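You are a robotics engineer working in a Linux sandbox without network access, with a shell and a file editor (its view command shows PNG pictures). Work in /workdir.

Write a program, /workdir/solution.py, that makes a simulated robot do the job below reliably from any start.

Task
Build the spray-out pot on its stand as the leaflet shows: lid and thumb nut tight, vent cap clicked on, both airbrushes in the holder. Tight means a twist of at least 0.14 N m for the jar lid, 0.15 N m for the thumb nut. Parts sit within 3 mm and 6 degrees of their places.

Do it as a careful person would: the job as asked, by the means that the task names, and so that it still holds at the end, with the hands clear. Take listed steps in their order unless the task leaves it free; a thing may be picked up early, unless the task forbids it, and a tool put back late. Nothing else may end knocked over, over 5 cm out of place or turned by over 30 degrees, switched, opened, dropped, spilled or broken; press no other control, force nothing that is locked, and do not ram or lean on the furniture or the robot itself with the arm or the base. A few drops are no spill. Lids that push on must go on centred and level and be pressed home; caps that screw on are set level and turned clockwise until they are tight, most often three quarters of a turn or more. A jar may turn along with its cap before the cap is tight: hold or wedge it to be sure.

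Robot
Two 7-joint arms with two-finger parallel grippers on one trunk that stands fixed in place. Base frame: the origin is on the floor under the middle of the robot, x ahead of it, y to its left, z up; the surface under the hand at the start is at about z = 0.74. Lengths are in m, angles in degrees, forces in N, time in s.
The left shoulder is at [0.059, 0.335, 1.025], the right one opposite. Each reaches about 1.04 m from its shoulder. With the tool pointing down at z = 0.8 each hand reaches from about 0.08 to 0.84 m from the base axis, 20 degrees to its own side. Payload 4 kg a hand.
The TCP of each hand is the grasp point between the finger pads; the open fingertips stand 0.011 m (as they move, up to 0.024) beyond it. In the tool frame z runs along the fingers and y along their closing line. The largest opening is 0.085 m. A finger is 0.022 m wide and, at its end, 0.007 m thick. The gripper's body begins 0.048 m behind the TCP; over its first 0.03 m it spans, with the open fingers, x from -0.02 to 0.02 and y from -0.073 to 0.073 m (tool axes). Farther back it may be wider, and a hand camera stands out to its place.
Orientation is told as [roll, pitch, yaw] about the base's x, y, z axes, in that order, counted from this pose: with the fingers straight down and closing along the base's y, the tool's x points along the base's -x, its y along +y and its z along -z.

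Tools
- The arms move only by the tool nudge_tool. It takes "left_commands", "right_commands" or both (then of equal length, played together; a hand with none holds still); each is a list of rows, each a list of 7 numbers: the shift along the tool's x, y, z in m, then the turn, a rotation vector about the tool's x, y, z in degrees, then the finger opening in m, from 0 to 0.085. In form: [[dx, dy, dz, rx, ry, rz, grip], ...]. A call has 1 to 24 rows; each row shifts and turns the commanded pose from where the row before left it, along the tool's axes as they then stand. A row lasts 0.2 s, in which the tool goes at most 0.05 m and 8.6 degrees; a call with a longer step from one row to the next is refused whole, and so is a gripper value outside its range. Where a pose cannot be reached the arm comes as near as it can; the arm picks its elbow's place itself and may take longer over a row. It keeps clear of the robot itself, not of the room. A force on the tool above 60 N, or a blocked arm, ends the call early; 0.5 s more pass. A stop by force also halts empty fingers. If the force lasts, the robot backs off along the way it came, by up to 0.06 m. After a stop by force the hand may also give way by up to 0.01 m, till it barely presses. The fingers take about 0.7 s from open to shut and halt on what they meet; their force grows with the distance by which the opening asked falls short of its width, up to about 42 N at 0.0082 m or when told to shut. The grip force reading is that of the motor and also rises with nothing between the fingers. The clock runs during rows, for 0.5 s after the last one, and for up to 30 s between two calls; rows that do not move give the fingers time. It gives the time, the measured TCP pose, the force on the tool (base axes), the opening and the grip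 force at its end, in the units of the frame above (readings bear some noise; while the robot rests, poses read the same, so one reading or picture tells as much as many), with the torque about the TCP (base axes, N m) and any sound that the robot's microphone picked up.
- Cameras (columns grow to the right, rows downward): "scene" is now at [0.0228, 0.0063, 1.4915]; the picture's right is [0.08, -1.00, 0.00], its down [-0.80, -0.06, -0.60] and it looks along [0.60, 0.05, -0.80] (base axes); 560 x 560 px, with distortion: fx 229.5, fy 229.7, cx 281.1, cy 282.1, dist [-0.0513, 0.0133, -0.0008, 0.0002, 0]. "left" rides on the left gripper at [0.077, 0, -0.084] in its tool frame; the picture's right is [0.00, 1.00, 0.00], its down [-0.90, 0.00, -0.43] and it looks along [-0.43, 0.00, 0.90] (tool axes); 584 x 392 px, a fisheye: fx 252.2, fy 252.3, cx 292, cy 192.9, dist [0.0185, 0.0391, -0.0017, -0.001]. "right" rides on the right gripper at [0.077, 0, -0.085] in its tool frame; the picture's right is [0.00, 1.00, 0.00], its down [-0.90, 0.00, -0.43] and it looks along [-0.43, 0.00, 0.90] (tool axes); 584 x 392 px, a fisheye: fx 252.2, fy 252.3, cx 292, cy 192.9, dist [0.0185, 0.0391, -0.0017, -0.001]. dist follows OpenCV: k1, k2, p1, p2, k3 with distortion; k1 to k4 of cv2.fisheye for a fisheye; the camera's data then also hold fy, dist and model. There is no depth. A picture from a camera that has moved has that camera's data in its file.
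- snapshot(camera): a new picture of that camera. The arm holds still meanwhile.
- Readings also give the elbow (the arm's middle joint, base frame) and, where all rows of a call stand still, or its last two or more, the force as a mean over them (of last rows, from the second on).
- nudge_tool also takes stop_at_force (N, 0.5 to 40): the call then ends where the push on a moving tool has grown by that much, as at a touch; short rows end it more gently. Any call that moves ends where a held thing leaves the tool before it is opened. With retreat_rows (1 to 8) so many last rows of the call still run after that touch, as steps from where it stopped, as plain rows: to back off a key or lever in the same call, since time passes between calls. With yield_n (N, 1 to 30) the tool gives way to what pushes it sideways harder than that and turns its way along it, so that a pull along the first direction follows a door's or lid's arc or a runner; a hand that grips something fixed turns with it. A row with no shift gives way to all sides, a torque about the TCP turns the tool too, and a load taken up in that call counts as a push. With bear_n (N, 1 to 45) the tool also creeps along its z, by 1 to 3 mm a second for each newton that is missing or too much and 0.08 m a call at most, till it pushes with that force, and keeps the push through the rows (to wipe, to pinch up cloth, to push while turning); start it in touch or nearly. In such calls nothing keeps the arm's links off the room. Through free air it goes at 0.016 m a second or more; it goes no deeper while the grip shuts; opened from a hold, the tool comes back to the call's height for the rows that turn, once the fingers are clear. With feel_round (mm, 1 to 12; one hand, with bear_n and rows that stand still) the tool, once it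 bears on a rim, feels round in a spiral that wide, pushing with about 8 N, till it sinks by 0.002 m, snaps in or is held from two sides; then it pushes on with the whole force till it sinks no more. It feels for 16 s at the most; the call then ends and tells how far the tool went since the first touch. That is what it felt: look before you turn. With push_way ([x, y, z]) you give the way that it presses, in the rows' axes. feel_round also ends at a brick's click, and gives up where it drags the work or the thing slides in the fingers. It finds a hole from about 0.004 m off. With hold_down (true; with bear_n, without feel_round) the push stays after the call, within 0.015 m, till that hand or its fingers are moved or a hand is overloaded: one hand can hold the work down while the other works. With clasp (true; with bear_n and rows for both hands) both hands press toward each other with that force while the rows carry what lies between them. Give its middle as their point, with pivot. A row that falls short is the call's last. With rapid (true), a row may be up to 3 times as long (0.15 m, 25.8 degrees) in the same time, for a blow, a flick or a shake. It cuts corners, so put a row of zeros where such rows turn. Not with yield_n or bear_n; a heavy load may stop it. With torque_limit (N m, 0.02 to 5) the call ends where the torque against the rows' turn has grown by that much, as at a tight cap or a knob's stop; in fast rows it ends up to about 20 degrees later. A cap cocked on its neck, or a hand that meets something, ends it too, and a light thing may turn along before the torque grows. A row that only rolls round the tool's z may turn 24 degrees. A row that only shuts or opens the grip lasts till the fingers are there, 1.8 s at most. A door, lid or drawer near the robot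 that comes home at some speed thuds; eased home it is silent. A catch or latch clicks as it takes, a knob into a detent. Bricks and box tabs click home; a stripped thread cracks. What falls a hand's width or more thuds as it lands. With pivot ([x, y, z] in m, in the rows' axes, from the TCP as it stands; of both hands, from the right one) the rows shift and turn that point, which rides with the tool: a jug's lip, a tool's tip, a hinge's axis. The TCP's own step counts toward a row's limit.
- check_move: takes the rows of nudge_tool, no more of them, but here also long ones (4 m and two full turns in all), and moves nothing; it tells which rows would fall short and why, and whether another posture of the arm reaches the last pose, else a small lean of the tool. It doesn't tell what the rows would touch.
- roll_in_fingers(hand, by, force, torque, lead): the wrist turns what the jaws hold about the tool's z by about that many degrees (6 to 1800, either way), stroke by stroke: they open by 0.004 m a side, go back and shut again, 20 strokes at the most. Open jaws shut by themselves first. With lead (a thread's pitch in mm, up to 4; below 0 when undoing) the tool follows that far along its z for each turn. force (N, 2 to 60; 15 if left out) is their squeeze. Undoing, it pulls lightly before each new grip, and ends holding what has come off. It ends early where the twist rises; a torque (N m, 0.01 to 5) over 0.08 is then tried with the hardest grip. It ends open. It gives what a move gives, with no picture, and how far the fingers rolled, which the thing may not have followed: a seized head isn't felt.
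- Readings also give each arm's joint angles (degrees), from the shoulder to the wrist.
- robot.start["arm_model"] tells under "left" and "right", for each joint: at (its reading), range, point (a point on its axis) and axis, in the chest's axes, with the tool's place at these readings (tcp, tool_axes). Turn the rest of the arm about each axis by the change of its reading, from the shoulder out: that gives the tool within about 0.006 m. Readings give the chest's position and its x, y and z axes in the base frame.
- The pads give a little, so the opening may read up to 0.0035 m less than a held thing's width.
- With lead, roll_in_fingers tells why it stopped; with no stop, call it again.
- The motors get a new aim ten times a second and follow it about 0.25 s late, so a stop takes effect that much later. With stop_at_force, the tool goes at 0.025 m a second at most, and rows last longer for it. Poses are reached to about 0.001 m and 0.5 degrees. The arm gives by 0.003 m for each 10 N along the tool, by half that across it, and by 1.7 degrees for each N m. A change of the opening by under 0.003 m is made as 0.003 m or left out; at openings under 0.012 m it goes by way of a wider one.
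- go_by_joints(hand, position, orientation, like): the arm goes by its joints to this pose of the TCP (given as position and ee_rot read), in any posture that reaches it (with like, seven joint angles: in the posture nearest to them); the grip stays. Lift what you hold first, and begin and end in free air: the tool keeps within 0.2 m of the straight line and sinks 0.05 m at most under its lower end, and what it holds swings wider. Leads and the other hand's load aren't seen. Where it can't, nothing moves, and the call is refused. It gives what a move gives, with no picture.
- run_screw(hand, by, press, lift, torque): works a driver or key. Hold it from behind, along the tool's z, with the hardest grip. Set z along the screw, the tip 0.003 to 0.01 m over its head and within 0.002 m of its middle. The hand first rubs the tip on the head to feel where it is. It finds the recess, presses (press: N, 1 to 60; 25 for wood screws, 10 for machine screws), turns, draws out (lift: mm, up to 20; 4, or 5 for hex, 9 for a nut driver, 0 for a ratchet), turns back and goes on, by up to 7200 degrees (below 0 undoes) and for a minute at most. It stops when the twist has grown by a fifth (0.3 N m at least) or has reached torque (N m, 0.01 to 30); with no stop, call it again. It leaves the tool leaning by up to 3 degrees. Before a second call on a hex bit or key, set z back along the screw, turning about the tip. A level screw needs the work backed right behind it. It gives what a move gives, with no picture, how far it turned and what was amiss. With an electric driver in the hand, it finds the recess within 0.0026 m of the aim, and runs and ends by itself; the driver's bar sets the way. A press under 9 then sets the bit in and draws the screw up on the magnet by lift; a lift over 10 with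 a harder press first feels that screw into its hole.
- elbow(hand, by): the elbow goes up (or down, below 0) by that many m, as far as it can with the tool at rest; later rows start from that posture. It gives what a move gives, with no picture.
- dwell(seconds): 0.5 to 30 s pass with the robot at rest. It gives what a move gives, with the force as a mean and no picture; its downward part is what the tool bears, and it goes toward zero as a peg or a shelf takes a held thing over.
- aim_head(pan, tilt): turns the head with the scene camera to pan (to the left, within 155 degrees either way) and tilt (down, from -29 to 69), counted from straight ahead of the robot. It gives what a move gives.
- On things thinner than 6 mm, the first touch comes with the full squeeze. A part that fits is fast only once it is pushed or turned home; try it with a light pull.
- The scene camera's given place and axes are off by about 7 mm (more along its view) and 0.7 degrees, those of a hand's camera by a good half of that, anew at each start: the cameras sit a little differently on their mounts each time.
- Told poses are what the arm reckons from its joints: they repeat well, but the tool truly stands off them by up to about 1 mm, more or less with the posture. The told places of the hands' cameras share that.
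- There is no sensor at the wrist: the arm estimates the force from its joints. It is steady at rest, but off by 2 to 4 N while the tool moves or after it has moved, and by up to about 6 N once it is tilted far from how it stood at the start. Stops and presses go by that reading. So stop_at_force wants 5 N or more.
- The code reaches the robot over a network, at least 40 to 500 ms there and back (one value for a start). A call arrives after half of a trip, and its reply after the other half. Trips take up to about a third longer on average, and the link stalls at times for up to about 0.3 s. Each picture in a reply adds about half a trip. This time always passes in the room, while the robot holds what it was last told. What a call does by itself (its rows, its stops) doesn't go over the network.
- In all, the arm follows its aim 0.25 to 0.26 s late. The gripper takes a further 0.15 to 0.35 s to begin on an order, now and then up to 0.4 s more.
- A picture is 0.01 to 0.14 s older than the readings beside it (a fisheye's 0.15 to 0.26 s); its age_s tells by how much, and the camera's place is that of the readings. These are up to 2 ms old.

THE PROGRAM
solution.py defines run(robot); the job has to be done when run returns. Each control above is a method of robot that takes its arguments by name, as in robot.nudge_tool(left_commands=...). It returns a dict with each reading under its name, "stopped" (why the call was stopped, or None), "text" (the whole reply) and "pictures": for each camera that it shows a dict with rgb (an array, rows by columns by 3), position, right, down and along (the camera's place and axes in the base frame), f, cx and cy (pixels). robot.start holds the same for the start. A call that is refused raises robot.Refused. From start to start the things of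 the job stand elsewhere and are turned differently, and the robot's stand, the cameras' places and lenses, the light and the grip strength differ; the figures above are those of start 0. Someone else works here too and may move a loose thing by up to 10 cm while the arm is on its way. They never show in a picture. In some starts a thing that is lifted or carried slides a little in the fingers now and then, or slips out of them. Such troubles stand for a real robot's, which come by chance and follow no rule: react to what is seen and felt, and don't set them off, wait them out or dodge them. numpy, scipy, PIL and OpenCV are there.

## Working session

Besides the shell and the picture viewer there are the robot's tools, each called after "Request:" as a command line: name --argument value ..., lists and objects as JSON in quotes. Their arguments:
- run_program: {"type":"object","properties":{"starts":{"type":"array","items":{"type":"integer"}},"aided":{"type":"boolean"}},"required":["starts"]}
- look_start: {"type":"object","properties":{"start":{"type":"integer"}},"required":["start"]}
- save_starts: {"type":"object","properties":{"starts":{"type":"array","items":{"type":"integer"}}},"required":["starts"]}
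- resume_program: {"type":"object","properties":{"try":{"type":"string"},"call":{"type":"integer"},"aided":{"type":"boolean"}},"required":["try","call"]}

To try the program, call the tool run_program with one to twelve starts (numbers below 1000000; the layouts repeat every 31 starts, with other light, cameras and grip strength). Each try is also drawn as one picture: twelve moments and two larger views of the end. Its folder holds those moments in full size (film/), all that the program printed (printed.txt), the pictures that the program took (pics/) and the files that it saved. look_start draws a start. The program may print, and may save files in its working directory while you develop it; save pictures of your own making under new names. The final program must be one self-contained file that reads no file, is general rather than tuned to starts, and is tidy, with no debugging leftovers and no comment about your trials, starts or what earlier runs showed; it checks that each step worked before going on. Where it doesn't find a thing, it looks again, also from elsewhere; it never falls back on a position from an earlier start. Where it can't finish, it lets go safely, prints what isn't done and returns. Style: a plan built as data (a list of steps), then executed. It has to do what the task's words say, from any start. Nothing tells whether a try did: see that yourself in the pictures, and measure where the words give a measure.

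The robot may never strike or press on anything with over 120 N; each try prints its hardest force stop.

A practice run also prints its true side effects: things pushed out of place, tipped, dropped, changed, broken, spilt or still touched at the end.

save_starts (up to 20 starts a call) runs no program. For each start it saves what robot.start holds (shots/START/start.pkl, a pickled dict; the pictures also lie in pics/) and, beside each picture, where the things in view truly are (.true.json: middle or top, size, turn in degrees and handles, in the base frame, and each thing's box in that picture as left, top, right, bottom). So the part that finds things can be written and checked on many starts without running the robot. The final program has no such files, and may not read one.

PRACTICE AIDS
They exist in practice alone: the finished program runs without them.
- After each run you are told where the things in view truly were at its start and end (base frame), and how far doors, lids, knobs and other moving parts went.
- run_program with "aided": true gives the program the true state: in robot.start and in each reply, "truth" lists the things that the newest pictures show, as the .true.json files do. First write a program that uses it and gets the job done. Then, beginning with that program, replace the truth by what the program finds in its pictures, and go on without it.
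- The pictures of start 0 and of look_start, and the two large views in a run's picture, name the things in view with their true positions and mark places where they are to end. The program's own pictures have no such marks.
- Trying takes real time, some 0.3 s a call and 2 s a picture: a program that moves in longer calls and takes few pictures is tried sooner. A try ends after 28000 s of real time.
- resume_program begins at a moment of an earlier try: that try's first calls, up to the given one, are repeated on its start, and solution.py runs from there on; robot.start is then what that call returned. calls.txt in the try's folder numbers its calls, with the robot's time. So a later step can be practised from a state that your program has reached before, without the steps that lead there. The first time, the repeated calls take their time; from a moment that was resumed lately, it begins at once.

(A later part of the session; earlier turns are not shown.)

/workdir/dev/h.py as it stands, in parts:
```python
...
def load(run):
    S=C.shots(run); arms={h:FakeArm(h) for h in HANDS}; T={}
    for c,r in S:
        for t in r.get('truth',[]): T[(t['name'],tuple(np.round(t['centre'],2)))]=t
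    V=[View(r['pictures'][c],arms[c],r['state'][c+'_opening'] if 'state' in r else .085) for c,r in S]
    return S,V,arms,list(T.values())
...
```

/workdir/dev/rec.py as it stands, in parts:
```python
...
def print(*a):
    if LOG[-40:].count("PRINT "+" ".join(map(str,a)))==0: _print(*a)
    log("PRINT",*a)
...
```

```bash
cd /workdir; cat > dev/j.py <<'E'
import pickle,sys,numpy as np
for run in sys.argv[1:]:
    c=pickle.load(open(f'/workdir/runs/{run}/calls.pkl','rb'))
    for h in ('left','right'):
        J=[(i,n[:5],len(kw.get(h+'_commands',[])),r[h+'_position'],r[h+'_ee_rot'],r[h+'_joint angles'],r[h+'_elbow']) for i,(n,kw,r) in enumerate(c) if isinstance(r,dict) and (h+'_commands' in kw or kw.get('hand')==h)]
        tang=lambda j:abs(j[0])>135 or abs(j[2])>85 or abs(j[4])>130 or j[5]<0
        shown=0
        for k in range(1,len(J)):
            if (tang(J[k][5]) and not tang(J[k-1][5]) or J[k][6][2]<1.0<=J[k-1][6][2]) and shown<3:
                shown+=1; print(run,h)
                for j in J[max(k-2,0):k+4]: print('   ',j[0],j[1],j[2],np.round(j[3],2),np.round(j[4]).astype(int),np.round(j[5]).astype(int),np.round(j[6],2))
E
python3 dev/j.py $(ls runs | grep -e ^025 -e ^023)
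```

```text
023_start16 right
    171 nudge 1 [0.6  0.06 0.79] [  0  80 165] [  91   88   53   82   49   36 -141] [0.06 0.09 1.04]
    172 nudge 6 [0.54 0.08 0.8 ] [  0  80 165] [  97   85   51   86   46   40 -140] [0.02 0.09 1.06]
    188 nudge 19 [ 0.45 -0.5   1.03] [  0   0 -70] [ 19  25  65  91 156 -79 -22] [ 0.24 -0.28  1.4 ]
    189 nudge 1 [ 0.45 -0.5   1.03] [  0   0 -70] [ 20  25  65  91 156 -79 -22] [ 0.24 -0.28  1.4 ]
    190 go_by 0 [ 0.45 -0.5   1.03] [  0   0 -70] [-23  17   0  90   0  74 133] [ 0.17 -0.38  1.43]
    191 nudge 1 [ 0.45 -0.5   1.03] [  0   0 -70] [-24  17   0  89   0  74 134] [ 0.17 -0.39  1.43]
023_start16 right
    405 nudge 1 [ 0.49 -0.21  0.77] [   0   -5 -156] [ 12  43  -7 102   8  41   1] [ 0.34 -0.28  1.33]
    406 nudge 3 [ 0.49 -0.21  0.79] [   0   -5 -156] [ 11  41  -7 101   8  43   2] [ 0.33 -0.28  1.34]
    407 nudge 18 [ 0.58 -0.02  0.91] [-90   0 161] [-39  96 -73 108 -75  15  87] [ 0.38 -0.6   0.99]
    408 nudge 1 [ 0.58 -0.02  0.9 ] [-90   0 162] [-39  97 -72 107 -75  15  87] [ 0.38 -0.6   0.98]
    414 nudge 1 [ 0.58 -0.02  0.9 ] [-90   0 160] [-40 101 -75 108 -77  11  94] [ 0.37 -0.61  0.95]
    415 nudge 13 [ 0.58 -0.02  0.87] [-90   1 160] [-40 102 -72 106 -74  14  92] [ 0.37 -0.6   0.94]
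023_start2 left
    260 nudge 3 [0.61 0.11 0.91] [   0    0 -150] [ 26  45  10  64  -8  71 -46] [0.33 0.2  1.32]
    265 nudge 17 [0.45 0.5  1.03] [ 0  0 70] [-36  18 -17  88   5  74 128] [0.16 0.41 1.43]
    278 nudge 11 [0.53 0.11 0.87] [ 16  48 146] [-40  64 -73 126 -49 -22  99] [0.34 0.58 1.22]
    279 nudge 11 [0.45 0.5  1.03] [ 0  0 70] [-39  18 -21  88   6  74 127] [0.16 0.42 1.43]
    280 go_by 0 [0.45 0.5  1.03] [ 0  0 70] [-24  17  -1  89   0  74 134] [0.17 0.39 1.43]
    281 nudge 11 [0.53 0.11 0.87] [ 16  48 145] [-41  69 -78 126 -56 -28 108] [0.35 0.59 1.18]
023_start2 left
    279 nudge 11 [0.45 0.5  1.03] [ 0  0 70] [-39  18 -21  88   6  74 127] [0.16 0.42 1.43]
    280 go_by 0 [0.45 0.5  1.03] [ 0  0 70] [-24  17  -1  89   0  74 134] [0.17 0.39 1.43]
    281 nudge 11 [0.53 0.11 0.87] [ 16  48 145] [-41  69 -78 126 -56 -28 108] [0.35 0.59 1.18]
    290 nudge 11 [0.45 0.5  1.03] [ 0  0 70] [-32  18 -12  88   4  74 130] [0.17 0.4  1.43]
    291 go_by 0 [0.45 0.5  1.03] [ 0  0 70] [-24  17  -1  89   0  74 133] [0.17 0.39 1.43]
    292 nudge 11 [0.53 0.11 0.84] [ 16  49 145] [-41  78 -78 127 -50 -34 110] [0.36 0.61 1.12]
023_start2 left
    290 nudge 11 [0.45 0.5  1.03] [ 0  0 70] [-32  18 -12  88   4  74 130] [0.17 0.4  1.43]
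    291 go_by 0 [0.45 0.5  1.03] [ 0  0 70] [-24  17  -1  89   0  74 133] [0.17 0.39 1.43]
    292 nudge 11 [0.53 0.11 0.84] [ 16  49 145] [-41  78 -78 127 -50 -34 110] [0.36 0.61 1.12]
    293 nudge 11 [0.45 0.5  1.03] [ 0  0 70] [-30  18  -9  89   3  74 131] [0.17 0.4  1.43]
    294 go_by 0 [0.45 0.5  1.03] [ 0  0 70] [-25  17  -2  89   0  74 133] [0.17 0.39 1.43]
    295 nudge 11 [0.53 0.11 0.83] [ 16  48 146] [-41  78 -77 127 -50 -33 109] [0.36 0.6  1.12]
023_start2 right
    116 nudge 1 [ 0.56 -0.04  0.89] [-50   0 166] [-15  45 -35 106 -59  26  31] [ 0.34 -0.41  1.32]
    117 nudge 24 [ 0.5  -0.21  0.93] [  33   19 -116] [ 66  16  49 133  50   2 -13] [ 0.12 -0.22  1.43]
    118 nudge 10 [0.55 0.11 0.8 ] [ -1  80 178] [ 91  79  38  94 -90 -42   8] [0.06 0.08 1.1 ]
    119 nudge 18 [ 0.45 -0.5   1.03] [  0   0 -70] [-13  17  14  90  -4  74 138] [ 0.18 -0.36  1.43]
    120 go_by 0 [ 0.45 -0.5   1.03] [  0   0 -70] [-23  17   1  89   0  74 134] [ 0.17 -0.38  1.43]
    121 nudge 18 [0.55 0.11 0.8 ] [   1   80 -179] [ 86  76  30  94 -85 -50   8] [0.09 0.08 1.13]
023_start2 right
    119 nudge 18 [ 0.45 -0.5   1.03] [  0   0 -70] [-13  17  14  90  -4  74 138] [ 0.18 -0.36  1.43]
    120 go_by 0 [ 0.45 -0.5   1.03] [  0   0 -70] [-23  17   1  89   0  74 134] [ 0.17 -0.38  1.43]
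    121 nudge 18 [0.55 0.11 0.8 ] [   1   80 -179] [ 86  76  30  94 -85 -50   8] [0.09 0.08 1.13]
    124 nudge 11 [0.6  0.11 0.79] [ -1  80 179] [ 81  78  31  90 -81 -47   8] [0.13 0.08 1.11]
    125 nudge 1 [0.6  0.11 0.79] [ -1  80 179] [ 81  78  31  89 -82 -47   9] [0.13 0.08 1.11]
    176 nudge 1 [0.6  0.11 0.79] [ -2  80 178] [ 81  78  31  89 -82 -47   8] [0.13 0.08 1.11]
023_start20 left
    248 nudge 3 [0.61 0.06 0.91] [   0    0 -135] [ 33  48  17  60 -13  74 -63] [0.33 0.16 1.31]
    254 nudge 19 [0.45 0.5  1.03] [ 0  0 70] [-32  18 -11  88   3  74 130] [0.16 0.4  1.43]
    267 nudge 11 [0.53 0.06 0.87] [ 16  48 146] [-32  67 -76 125 -50 -31  98] [0.38 0.54 1.19]
    268 nudge 11 [0.45 0.5  1.03] [ 0  0 70] [-30  18  -9  88   3  74 130] [0.17 0.4  1.43]
    269 go_by 0 [0.45 0.5  1.03] [ 0  0 70] [-26  17  -3  89   1  74 132] [0.17 0.39 1.43]
    270 nudge 11 [0.53 0.06 0.87] [ 16  49 145] [-32  68 -77 125 -50 -32  98] [0.38 0.54 1.19]
023_start20 left
    268 nudge 11 [0.45 0.5  1.03] [ 0  0 70] [-30  18  -9  88   3  74 130] [0.17 0.4  1.43]
    269 go_by 0 [0.45 0.5  1.03] [ 0  0 70] [-26  17  -3  89   1  74 132] [0.17 0.39 1.43]
    270 nudge 11 [0.53 0.06 0.87] [ 16  49 145] [-32  68 -77 125 -50 -32  98] [0.38 0.54 1.19]
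    279 nudge 11 [0.45 0.5  1.03] [ 0  0 70] [-30  18  -9  89   3  74 131] [0.17 0.4  1.43]
    280 go_by 0 [0.45 0.5  1.03] [ 0  0 70] [-25  17  -2  89   1  74 133] [0.17 0.39 1.43]
    281 nudge 11 [0.51 0.09 0.87] [ 16  48 146] [-38  69 -77 129 -48 -31  98] [0.36 0.58 1.18]
023_start20 left
    279 nudge 11 [0.45 0.5  1.03] [ 0  0 70] [-30  18  -9  89   3  74 131] [0.17 0.4  1.43]
    280 go_by 0 [0.45 0.5  1.03] [ 0  0 70] [-25  17  -2  89   1  74 133] [0.17 0.39 1.43]
    281 nudge 11 [0.51 0.09 0.87] [ 16  48 146] [-38  69 -77 129 -48 -31  98] [0.36 0.58 1.18]
    282 nudge 11 [0.45 0.5  1.03] [ 0  0 70] [-35  18 -15  89   5  74 129] [0.16 0.41 1.42]
    283 go_by 0 [0.45 0.5  1.03] [ 0  0 70] [-25  17  -2  89   0  74 133] [0.17 0.39 1.43]
    284 nudge 11 [0.51 0.09 0.86] [ 16  48 145] [-38  71 -78 130 -50 -33 102] [0.36 0.58 1.17]
023_start20 right
    78 nudge 12 [ 0.64 -0.05  0.86] [ -28   42 -106] [  2  66 -10  49 -38  82  88] [ 0.44 -0.32  1.2 ]
    89 nudge 12 [ 0.45 -0.5   1.03] [  0   0 -70] [-23  17   1  89   0  74 134] [ 0.17 -0.38  1.43]
    102 nudge 11 [ 0.53 -0.05  0.89] [ -16   48 -145] [-32  66 -77 124 -55 -30 100] [ 0.38 -0.54  1.2 ]
    103 nudge 11 [ 0.45 -0.5   1.03] [  0   0 -70] [-24  17   0  89   0  74 134] [ 0.17 -0.38  1.43]
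    104 go_by 0 [ 0.45 -0.5   1.03] [  0   0 -70] [-24  17   0  89   0  74 134] [ 0.17 -0.38  1.43]
    105 nudge 11 [ 0.53 -0.05  0.89] [ -16   48 -145] [-30  61 -73 124 -50 -26  92] [ 0.37 -0.52  1.23]
023_start20 right
    103 nudge 11 [ 0.45 -0.5   1.03] [  0   0 -70] [-24  17   0  89   0  74 134] [ 0.17 -0.38  1.43]
    104 go_by 0 [ 0.45 -0.5   1.03] [  0   0 -70] [-24  17   0  89   0  74 134] [ 0.17 -0.38  1.43]
    105 nudge 11 [ 0.53 -0.05  0.89] [ -16   48 -145] [-30  61 -73 124 -50 -26  92] [ 0.37 -0.52  1.23]
    117 nudge 1 [ 0.53 -0.05  0.89] [ -16   48 -145] [-30  61 -73 124 -49 -26  92] [ 0.37 -0.52  1.23]
    118 nudge 11 [ 0.45 -0.5   1.03] [  0   0 -70] [-36  18 -16  89   5  74 129] [ 0.16 -0.41  1.43]
    119 go_by 0 [ 0.45 -0.5   1.03] [  0   0 -70] [-25  17  -2  89   1  74 133] [ 0.17 -0.39  1.43]
023_start6 right
    462 nudge 4 [ 0.53 -0.05  0.88] [-88   1 179] [-16  69 -19  98 -77  73  74] [ 0.43 -0.44  1.18]
    467 nudge 17 [ 0.45 -0.5   1.03] [  0   0 -70] [-27  17  -5  88   1  74 132] [ 0.17 -0.39  1.43]
    481 nudge 11 [ 0.5  -0.09  0.9 ] [ -16   48 -146] [-39  63 -80 130 -54 -29  98] [ 0.34 -0.57  1.22]
    482 nudge 11 [ 0.45 -0.5   1.03] [  0   0 -70] [-36  18 -17  88   6  74 128] [ 0.16 -0.41  1.43]
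    483 go_by 0 [ 0.45 -0.5   1.03] [  0   0 -70] [-25  17  -2  89   1  74 133] [ 0.17 -0.39  1.43]
    484 nudge 11 [ 0.5  -0.08  0.9 ] [ -16   48 -146] [-39  65 -82 130 -56 -32 101] [ 0.35 -0.57  1.21]
023_start6 right
    482 nudge 11 [ 0.45 -0.5   1.03] [  0   0 -70] [-36  18 -17  88   6  74 128] [ 0.16 -0.41  1.43]
    483 go_by 0 [ 0.45 -0.5   1.03] [  0   0 -70] [-25  17  -2  89   1  74 133] [ 0.17 -0.39  1.43]
    484 nudge 11 [ 0.5  -0.08  0.9 ] [ -16   48 -146] [-39  65 -82 130 -56 -32 101] [ 0.35 -0.57  1.21]
    500 nudge 11 [ 0.45 -0.5   1.03] [  0   0 -70] [-28  17  -5  89   1  74 133] [ 0.17 -0.39  1.43]
    501 go_by 0 [ 0.45 -0.5   1.03] [  0   0 -70] [-25  17  -2  89   0  74 133] [ 0.17 -0.39  1.43]
    502 nudge 16 [ 0.51 -0.07  0.93] [-50   0 166] [ -2  31  -9 115 -74  43  42] [ 0.28 -0.34  1.39]
025_start0 left
    133 nudge 4 [0.61 0.06 0.9 ] [ 0  0 40] [ 24  49  -5  59   4  72 113] [0.35 0.21 1.3 ]
    139 nudge 1 [0.61 0.06 0.9 ] [ 0  0 40] [ 24  49  -5  59   4  73 113] [0.35 0.21 1.3 ]
    140 nudge 15 [0.59 0.12 0.8 ] [ -1  80 109] [-47  95 -60 102 -45  21 151] [0.34 0.64 0.99]
    143 nudge 10 [0.61 0.07 0.79] [  2  80 112] [-42  99 -64  98 -46  17 152] [0.36 0.61 0.97]
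    144 nudge 1 [0.61 0.07 0.79] [  2  80 112] [-42  99 -64  98 -46  16 152] [0.36 0.61 0.97]
    195 nudge 1 [0.61 0.07 0.79] [  2  80 112] [-42  99 -64  98 -46  16 152] [0.36 0.61 0.97]
025_start0 left
    277 nudge 3 [0.61 0.06 0.9 ] [ 0  0 60] [25 48 -2 59  2 73 94] [0.35 0.2  1.3 ]
    283 nudge 11 [0.45 0.5  1.03] [ 0  0 70] [-20  17   4  89  -1  74 135] [0.18 0.38 1.43]
    296 nudge 11 [0.53 0.06 0.87] [ 16  48 146] [-32  69 -77 125 -51 -32  99] [0.38 0.55 1.18]
    297 nudge 11 [0.45 0.5  1.03] [ 0  0 70] [-22  17   1  89   0  74 134] [0.17 0.38 1.43]
    298 go_by 0 [0.45 0.5  1.03] [ 0  0 70] [-22  17   1  89   0  74 134] [0.17 0.38 1.43]
    299 nudge 11 [0.53 0.06 0.87] [ 16  49 145] [-32  70 -78 124 -51 -33 100] [0.39 0.55 1.18]
025_start0 left
    297 nudge 11 [0.45 0.5  1.03] [ 0  0 70] [-22  17   1  89   0  74 134] [0.17 0.38 1.43]
    298 go_by 0 [0.45 0.5  1.03] [ 0  0 70] [-22  17   1  89   0  74 134] [0.17 0.38 1.43]
    299 nudge 11 [0.53 0.06 0.87] [ 16  49 145] [-32  70 -78 124 -51 -33 100] [0.39 0.55 1.18]
    308 nudge 11 [0.45 0.5  1.03] [ 0  0 70] [-30  18  -8  89   2  74 131] [0.17 0.4  1.43]
    309 go_by 0 [0.45 0.5  1.03] [ 0  0 70] [-25  17  -1  89   1  74 133] [0.17 0.39 1.43]
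    310 nudge 11 [0.51 0.09 0.87] [ 16  49 146] [-38  69 -77 130 -47 -31  98] [0.36 0.58 1.18]
025_start13 left
    108 nudge 4 [0.62 0.02 0.9 ] [   0  -12 -130] [ 29  56  17  46 -25  84 -65] [0.37 0.17 1.26]
    114 nudge 1 [0.62 0.02 0.9 ] [   0  -12 -130] [ 29  56  17  46 -25  84 -65] [0.37 0.17 1.26]
    115 nudge 20 [0.59 0.07 0.8 ] [  0  80 110] [-45 107 -74 102  11   9 101] [0.34 0.62 0.91]
    118 nudge 10 [0.61 0.02 0.79] [  0  80 110] [-38 108 -76  98  12   6 100] [0.37 0.59 0.9 ]
    119 nudge 1 [0.61 0.02 0.79] [  0  80 110] [-38 108 -76  98  12   7 100] [0.37 0.59 0.9 ]
    170 nudge 1 [0.61 0.02 0.79] [  0  80 110] [-38 108 -76  98  12   6 100] [0.37 0.59 0.9 ]
025_start22 left
    276 nudge 3 [0.61 0.16 0.91] [  0   0 166] [16 43 -2 69  2 68 -4] [0.34 0.26 1.33]
    281 nudge 12 [0.45 0.5  1.03] [ 0  0 70] [-53  23 -42  88  15  76 119] [0.15 0.46 1.42]
    294 nudge 11 [0.51 0.19 0.9 ] [ 16  48 146] [-54  50 -66 128 -42   0  94] [0.24 0.6  1.3 ]
    295 nudge 11 [0.45 0.5  1.03] [ 0  0 70] [-53  22 -41  88  14  75 120] [0.15 0.46 1.42]
    296 go_by 0 [0.45 0.5  1.03] [ 0  0 70] [-24  17  -1  89   0  74 133] [0.17 0.39 1.43]
    297 nudge 11 [0.51 0.19 0.91] [ 17  48 146] [-27  31 -22 129 -93  34 138] [0.25 0.43 1.39]
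025_start22 right
    187 nudge 6 [0.54 0.16 0.8 ] [   0   80 -175] [  61   73  -13   90  118   82 -159] [0.26 0.02 1.15]
    209 nudge 18 [0.55 0.25 0.84] [  0 -21  90] [  28   74  -62   40   48   67 -151] [ 0.42 -0.15  1.15]
    215 nudge 24 [ 0.45 -0.47  1.02] [  0   1 -78] [ -57   69 -120   90   66  118   57] [ 0.26 -0.67  1.18]
    216 nudge 1 [ 0.45 -0.5   1.03] [  0   0 -70] [ -61   68 -119   88   66  117   71] [ 0.24 -0.68  1.19]
    217 nudge 1 [ 0.45 -0.5   1.03] [  0   0 -70] [ -61   67 -118   88   66  116   72] [ 0.23 -0.68  1.19]
    218 go_by 0 [ 0.45 -0.5   1.03] [  0   0 -70] [-24  17  -1  89   0  74 133] [ 0.17 -0.39  1.43]
025_start22 right
    347 nudge 16 [ 0.55 -0.07  0.92] [-50   0 166] [-13  39 -26 106 -62  35  32] [ 0.31 -0.39  1.35]
    401 nudge 16 [ 0.45 -0.5   1.03] [  0   0 -70] [-40  19 -22  88   7  74 127] [ 0.16 -0.42  1.42]
    414 nudge 12 [ 0.55 -0.    0.9 ] [ -16   48 -145] [-19  51 -60 118 -38 -17  71] [ 0.36 -0.44  1.29]
    415 nudge 12 [ 0.45 -0.5   1.03] [  0   0 -70] [-43  19 -27  88   9  74 126] [ 0.15 -0.43  1.42]
    416 go_by 0 [ 0.45 -0.5   1.03] [  0   0 -70] [-25  17  -1  89   0  74 134] [ 0.17 -0.39  1.43]
    417 nudge 12 [ 0.55 -0.    0.9 ] [ -16   49 -145] [   9   35  -15  119 -127   24  146] [ 0.3  -0.3   1.37]
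025_start4 left
    239 nudge 3 [0.61 0.11 0.91] [  0   0 180] [ 23  45   3  65  -2  70 -20] [0.34 0.22 1.32]
    245 nudge 14 [0.45 0.5  1.03] [ 0  1 70] [-45  20 -29  88  10  75 125] [0.16 0.43 1.42]
    258 nudge 11 [0.53 0.11 0.87] [ 17  48 146] [-38  58 -66 126 -35 -17  82] [0.34 0.56 1.25]
    259 nudge 11 [0.45 0.5  1.03] [ 0  0 70] [-50  21 -37  88  13  75 121] [0.15 0.45 1.42]
    260 go_by 0 [0.45 0.5  1.03] [ 0  0 70] [-25  17  -2  89   0  74 133] [0.17 0.39 1.43]
    261 nudge 11 [0.53 0.11 0.87] [ 16  49 145] [-41  70 -78 126 -55 -29 108] [0.35 0.6  1.17]
025_start4 left
    259 nudge 11 [0.45 0.5  1.03] [ 0  0 70] [-50  21 -37  88  13  75 121] [0.15 0.45 1.42]
    260 go_by 0 [0.45 0.5  1.03] [ 0  0 70] [-25  17  -2  89   0  74 133] [0.17 0.39 1.43]
    261 nudge 11 [0.53 0.11 0.87] [ 16  49 145] [-41  70 -78 126 -55 -29 108] [0.35 0.6  1.17]
    270 nudge 11 [0.45 0.5  1.03] [ 0  0 70] [-25  17  -1  90   0  73 134] [0.17 0.39 1.43]
    271 go_by 0 [0.45 0.5  1.03] [ 0  0 70] [-25  17  -1  89   0  74 134] [0.17 0.39 1.43]
    272 nudge 11 [0.51 0.14 0.86] [ 16  48 145] [-47  72 -79 130 -57 -28 113] [0.32 0.63 1.16]
025_start4 left
    270 nudge 11 [0.45 0.5  1.03] [ 0  0 70] [-25  17  -1  90   0  73 134] [0.17 0.39 1.43]
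    271 go_by 0 [0.45 0.5  1.03] [ 0  0 70] [-25  17  -1  89   0  74 134] [0.17 0.39 1.43]
    272 nudge 11 [0.51 0.14 0.86] [ 16  48 145] [-47  72 -79 130 -57 -28 113] [0.32 0.63 1.16]
    273 nudge 11 [0.45 0.5  1.03] [ 0  0 70] [-28  17  -6  89   2  73 132] [0.17 0.39 1.43]
    274 go_by 0 [0.45 0.5  1.03] [ 0  0 70] [-25  17  -3  89   1  74 133] [0.17 0.39 1.43]
    275 nudge 11 [0.51 0.14 0.87] [ 17  48 146] [ -16   37  -20  131 -116   33  157] [0.3  0.41 1.36]
025_start4 right
    401 nudge 1 [ 0.51 -0.27  0.77] [ -1   6 -96] [-13  44 -24 105  19  34  63] [ 0.34 -0.4   1.33]
    402 nudge 3 [ 0.51 -0.27  0.79] [ -1   6 -96] [-14  42 -25 104  18  37  63] [ 0.33 -0.4   1.34]
    403 nudge 19 [ 0.57 -0.07  0.9 ] [-92  10 150] [-48 116 -85 118 -11 -11  47] [ 0.3  -0.62  0.84]
025_start5 left
    116 nudge 1 [ 0.56 -0.04  0.9 ] [  0   0 -99] [  39   50    7   57   -6   73 -113] [0.31 0.13 1.3 ]
    117 nudge 24 [0.58 0.02 0.85] [ 30  75 101] [-21  93 -72  60   1  69  96] [0.45 0.49 1.01]
    118 nudge 3 [0.58 0.02 0.8 ] [ 1 80 71] [-20 100 -73  54   3  72 108] [0.45 0.48 0.96]
    121 nudge 10 [ 0.57 -0.03  0.79] [ 1 80 70] [-17 102 -73  57   2  66 108] [0.45 0.46 0.95]
    122 nudge 1 [ 0.57 -0.03  0.79] [ 0 80 70] [-17 101 -73  58   2  66 108] [0.45 0.46 0.95]
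    173 nudge 1 [ 0.57 -0.03  0.79] [-1 80 69] [-17 101 -73  58   2  66 108] [0.45 0.46 0.95]
025_start7 right
    38 nudge 8 [ 0.56 -0.04  0.89] [  0   5 180] [ 46  42  26  77 -17  60 -18] [ 0.26 -0.13  1.33]
    41 nudge 14 [ 0.45 -0.5   1.03] [  0   0 -70] [-43  19 -26  88   9  74 125] [ 0.16 -0.43  1.42]
    54 nudge 16 [0.5  0.05 0.85] [-50   0 166] [-14  61 -59 111 -62  -6  36] [ 0.41 -0.43  1.24]
    55 nudge 16 [ 0.45 -0.5   1.03] [  0   0 -70] [-44  20 -28  88   9  74 125] [ 0.15 -0.43  1.42]
    56 go_by 0 [ 0.45 -0.5   1.03] [  0   0 -70] [-25  17  -2  89   1  74 133] [ 0.17 -0.39  1.43]
    57 nudge 16 [0.5  0.05 0.85] [-50   0 166] [   5   45  -24  113 -102   24   64] [ 0.36 -0.31  1.32]
025_start7 right
    114 nudge 2 [0.51 0.05 0.87] [-50   0 166] [ 12  41 -14 112 -96  31  54] [ 0.33 -0.28  1.34]
    118 nudge 1 [0.51 0.05 0.87] [-50   0 166] [ 12  41 -14 112 -97  31  55] [ 0.33 -0.28  1.34]
    119 nudge 24 [ 0.48 -0.17  0.93] [  34   23 -116] [ 76  18  55 137   6  -5  24] [ 0.1  -0.2   1.42]
    120 nudge 9 [0.5  0.16 0.8 ] [  -1   80 -176] [ 96  78  36  95 -90 -44   8] [0.02 0.08 1.11]
    121 nudge 17 [ 0.45 -0.5   1.03] [  0   0 -70] [-10  17  19  89  -6  75 140] [ 0.19 -0.36  1.43]
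    122 go_by 0 [ 0.45 -0.5   1.03] [  0   0 -70] [-23  17   1  89   0  74 134] [ 0.17 -0.38  1.43]
025_start7 right
    121 nudge 17 [ 0.45 -0.5   1.03] [  0   0 -70] [-10  17  19  89  -6  75 140] [ 0.19 -0.36  1.43]
    122 go_by 0 [ 0.45 -0.5   1.03] [  0   0 -70] [-23  17   1  89   0  74 134] [ 0.17 -0.38  1.43]
    123 nudge 17 [0.5  0.16 0.8 ] [   1   80 -174] [ 89  74  24  94 -83 -55  10] [0.07 0.08 1.14]
    126 nudge 11 [0.55 0.16 0.79] [   1   80 -174] [ 84  77  26  89 -80 -52  10] [0.11 0.08 1.12]
    127 nudge 1 [0.55 0.16 0.79] [   1   80 -174] [ 84  77  26  89 -80 -52  10] [0.11 0.08 1.12]
    179 nudge 1 [0.55 0.16 0.79] [   1   80 -174] [ 84  77  26  90 -79 -52   9] [0.11 0.08 1.12]
025_start8 left
    109 nudge 4 [0.61 0.06 0.9 ] [ 0  0 70] [25 48 -2 60  2 72 83] [0.35 0.2  1.31]
    115 nudge 1 [0.61 0.06 0.9 ] [ 0  0 70] [25 48 -2 60  2 72 83] [0.35 0.2  1.3 ]
    116 nudge 13 [0.59 0.12 0.8 ] [  0  80 110] [-48  97 -63 101 -35  19 142] [0.33 0.65 0.98]
    119 nudge 10 [0.61 0.07 0.79] [  0  80 110] [-42 101 -66  98 -35  15 142] [0.36 0.62 0.95]
    120 nudge 1 [0.61 0.07 0.79] [  0  80 110] [-42 101 -67  98 -35  14 142] [0.36 0.62 0.95]
    171 nudge 1 [0.61 0.07 0.79] [  0  80 110] [-42 101 -67  98 -35  14 142] [0.36 0.62 0.95]
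025_start8 left
    294 nudge 3 [0.61 0.06 0.91] [   0    0 -164] [ 28  48   6  58  -5  74 -38] [0.34 0.19 1.31]
    299 nudge 15 [0.45 0.5  1.03] [ 0  0 70] [-57  24 -49  88  18  77 117] [0.15 0.47 1.41]
    314 nudge 11 [0.53 0.06 0.87] [ 16  48 145] [-26  53 -59 125 -18 -19  58] [0.36 0.48 1.28]
    315 nudge 11 [0.45 0.5  1.03] [ 0  0 70] [-59  25 -52  88  20  77 115] [0.14 0.48 1.41]
    316 go_by 0 [0.45 0.5  1.03] [ 0  0 70] [-25  17  -1  89   0  74 133] [0.17 0.39 1.43]
    317 nudge 11 [0.53 0.06 0.87] [ 16  48 145] [-32  68 -76 125 -50 -32  98] [0.38 0.54 1.19]
025_start8 left
    315 nudge 11 [0.45 0.5  1.03] [ 0  0 70] [-59  25 -52  88  20  77 115] [0.14 0.48 1.41]
    316 go_by 0 [0.45 0.5  1.03] [ 0  0 70] [-25  17  -1  89   0  74 133] [0.17 0.39 1.43]
    317 nudge 11 [0.53 0.06 0.87] [ 16  48 145] [-32  68 -76 125 -50 -32  98] [0.38 0.54 1.19]
    328 nudge 11 [0.45 0.5  1.03] [ 0  0 70] [-30  18  -9  89   3  74 131] [0.16 0.4  1.43]
    329 go_by 0 [0.45 0.5  1.03] [ 0  0 70] [-25  17  -1  89   0  74 134] [0.17 0.39 1.43]
    330 nudge 11 [0.51 0.09 0.87] [ 16  48 145] [-38  69 -77 129 -49 -32  99] [0.36 0.58 1.18]
025_start8 right
    249 nudge 11 [ 0.55 -0.04  0.94] [ 22  20 -80] [  8  28 -23 102  -1  25  70] [ 0.25 -0.31  1.4 ]
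    260 nudge 11 [ 0.45 -0.5   1.03] [  0   0 -70] [-40  18 -22  89   7  74 127] [ 0.16 -0.42  1.42]
    273 nudge 11 [ 0.54 -0.03  0.88] [ -16   49 -145] [-23  57 -63 121 -34 -21  74] [ 0.38 -0.48  1.26]
    274 nudge 11 [ 0.45 -0.5   1.03] [  0   0 -70] [-47  20 -32  88  10  75 124] [ 0.15 -0.44  1.42]
    275 go_by 0 [ 0.45 -0.5   1.03] [  0   0 -70] [-25  17  -2  89   0  74 133] [ 0.17 -0.39  1.43]
    276 nudge 11 [ 0.54 -0.03  0.88] [ -16   49 -145] [-27  67 -76 121 -52 -32  98] [ 0.4  -0.52  1.19]
025_start8 right
    274 nudge 11 [ 0.45 -0.5   1.03] [  0   0 -70] [-47  20 -32  88  10  75 124] [ 0.15 -0.44  1.42]
    275 go_by 0 [ 0.45 -0.5   1.03] [  0   0 -70] [-25  17  -2  89   0  74 133] [ 0.17 -0.39  1.43]
    276 nudge 11 [ 0.54 -0.03  0.88] [ -16   49 -145] [-27  67 -76 121 -52 -32  98] [ 0.4  -0.52  1.19]
    300 nudge 1 [ 0.54 -0.03  0.88] [ -16   49 -145] [-27  67 -76 121 -52 -32  98] [ 0.4  -0.52  1.19]
    301 nudge 11 [ 0.45 -0.5   1.03] [  0   0 -70] [-23  17   2  89  -1  74 135] [ 0.17 -0.38  1.43]
    302 go_by 0 [ 0.45 -0.5   1.03] [  0   0 -70] [-22  17   2  89   0  74 134] [ 0.17 -0.38  1.43]
025_start8 right
    436 nudge 1 [ 0.52 -0.17  0.77] [ -2   4 156] [ 24  42   5 104  -3  30 -41] [ 0.32 -0.22  1.34]
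    437 nudge 3 [ 0.52 -0.17  0.79] [ -2   4 156] [ 24  40   6 103  -3  33 -41] [ 0.31 -0.23  1.35]
    438 nudge 22 [0.6  0.01 0.92] [ 80   0 -91] [101  90  81 114   6 -12  -8] [-0.01  0.08  1.02]
    439 nudge 17 [ 0.45 -0.5   1.03] [  0   0 -70] [-22  17   2  89   0  74 134] [ 0.17 -0.38  1.43]
    440 go_by 0 [ 0.45 -0.5   1.03] [  0   0 -70] [-24  17   0  89   0  74 133] [ 0.17 -0.39  1.43]
    441 nudge 17 [0.59 0.01 0.92] [ 80   0 -90] [ 54  54  -3 112 121  74 -76] [ 0.26 -0.06  1.27]
025_start9 left
    130 nudge 1 [ 0.56 -0.04  0.89] [   0    2 -132] [ 38  50   2  58   0  73 -84] [0.31 0.14 1.3 ]
    131 nudge 24 [0.59 0.01 0.98] [28 74 89] [-10  79 -60  43 -16  91  94] [0.46 0.41 1.11]
    132 nudge 5 [0.59 0.01 0.8 ] [-1 80 59] [ -7  98 -58  30 -12  94 114] [0.47 0.39 0.97]
    135 nudge 10 [ 0.57 -0.03  0.79] [ 0 80 60] [ -6  98 -60  39 -10  85 115] [0.47 0.39 0.97]
    136 nudge 1 [ 0.57 -0.03  0.79] [ 0 80 60] [ -6  98 -60  39 -10  85 115] [0.47 0.38 0.97]
    187 nudge 1 [ 0.57 -0.03  0.79] [ 0 80 60] [ -6  98 -60  39 -10  85 115] [0.47 0.39 0.97]
025_start9 right
    203 nudge 3 [ 0.56 -0.04  0.88] [  0   0 -40] [ 16  48 -29  69  23  69  94] [ 0.36 -0.25  1.31]
    204 nudge 11 [ 0.45 -0.5   1.03] [  0   0 -70] [-41  19 -24  88   8  74 126] [ 0.16 -0.42  1.42]
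    236 nudge 11 [ 0.49 -0.13  0.87] [ -16   48 -145] [-44  66 -74 133 -45 -26  98] [ 0.33 -0.6   1.2 ]
    237 nudge 11 [ 0.45 -0.5   1.03] [  0   0 -70] [-42  19 -26  89   8  74 126] [ 0.16 -0.42  1.42]
    238 go_by 0 [ 0.45 -0.5   1.03] [  0   0 -70] [-25  17  -2  89   1  74 133] [ 0.17 -0.39  1.43]
    239 nudge 11 [ 0.49 -0.13  0.87] [ -17   48 -146] [-45  67 -75 133 -46 -26  98] [ 0.32 -0.61  1.2 ]
025_start9 right
    237 nudge 11 [ 0.45 -0.5   1.03] [  0   0 -70] [-42  19 -26  89   8  74 126] [ 0.16 -0.42  1.42]
    238 go_by 0 [ 0.45 -0.5   1.03] [  0   0 -70] [-25  17  -2  89   1  74 133] [ 0.17 -0.39  1.43]
    239 nudge 11 [ 0.49 -0.13  0.87] [ -17   48 -146] [-45  67 -75 133 -46 -26  98] [ 0.32 -0.61  1.2 ]
    251 nudge 1 [ 0.49 -0.13  0.87] [ -17   48 -146] [-45  67 -75 133 -46 -26  98] [ 0.32 -0.61  1.2 ]
    252 nudge 11 [ 0.45 -0.5   1.03] [  0   0 -70] [-42  19 -26  88   9  74 125] [ 0.16 -0.43  1.42]
    253 go_by 0 [ 0.45 -0.5   1.03] [  0   0 -70] [-24  17  -1  89   0  74 133] [ 0.17 -0.39  1.43]
```

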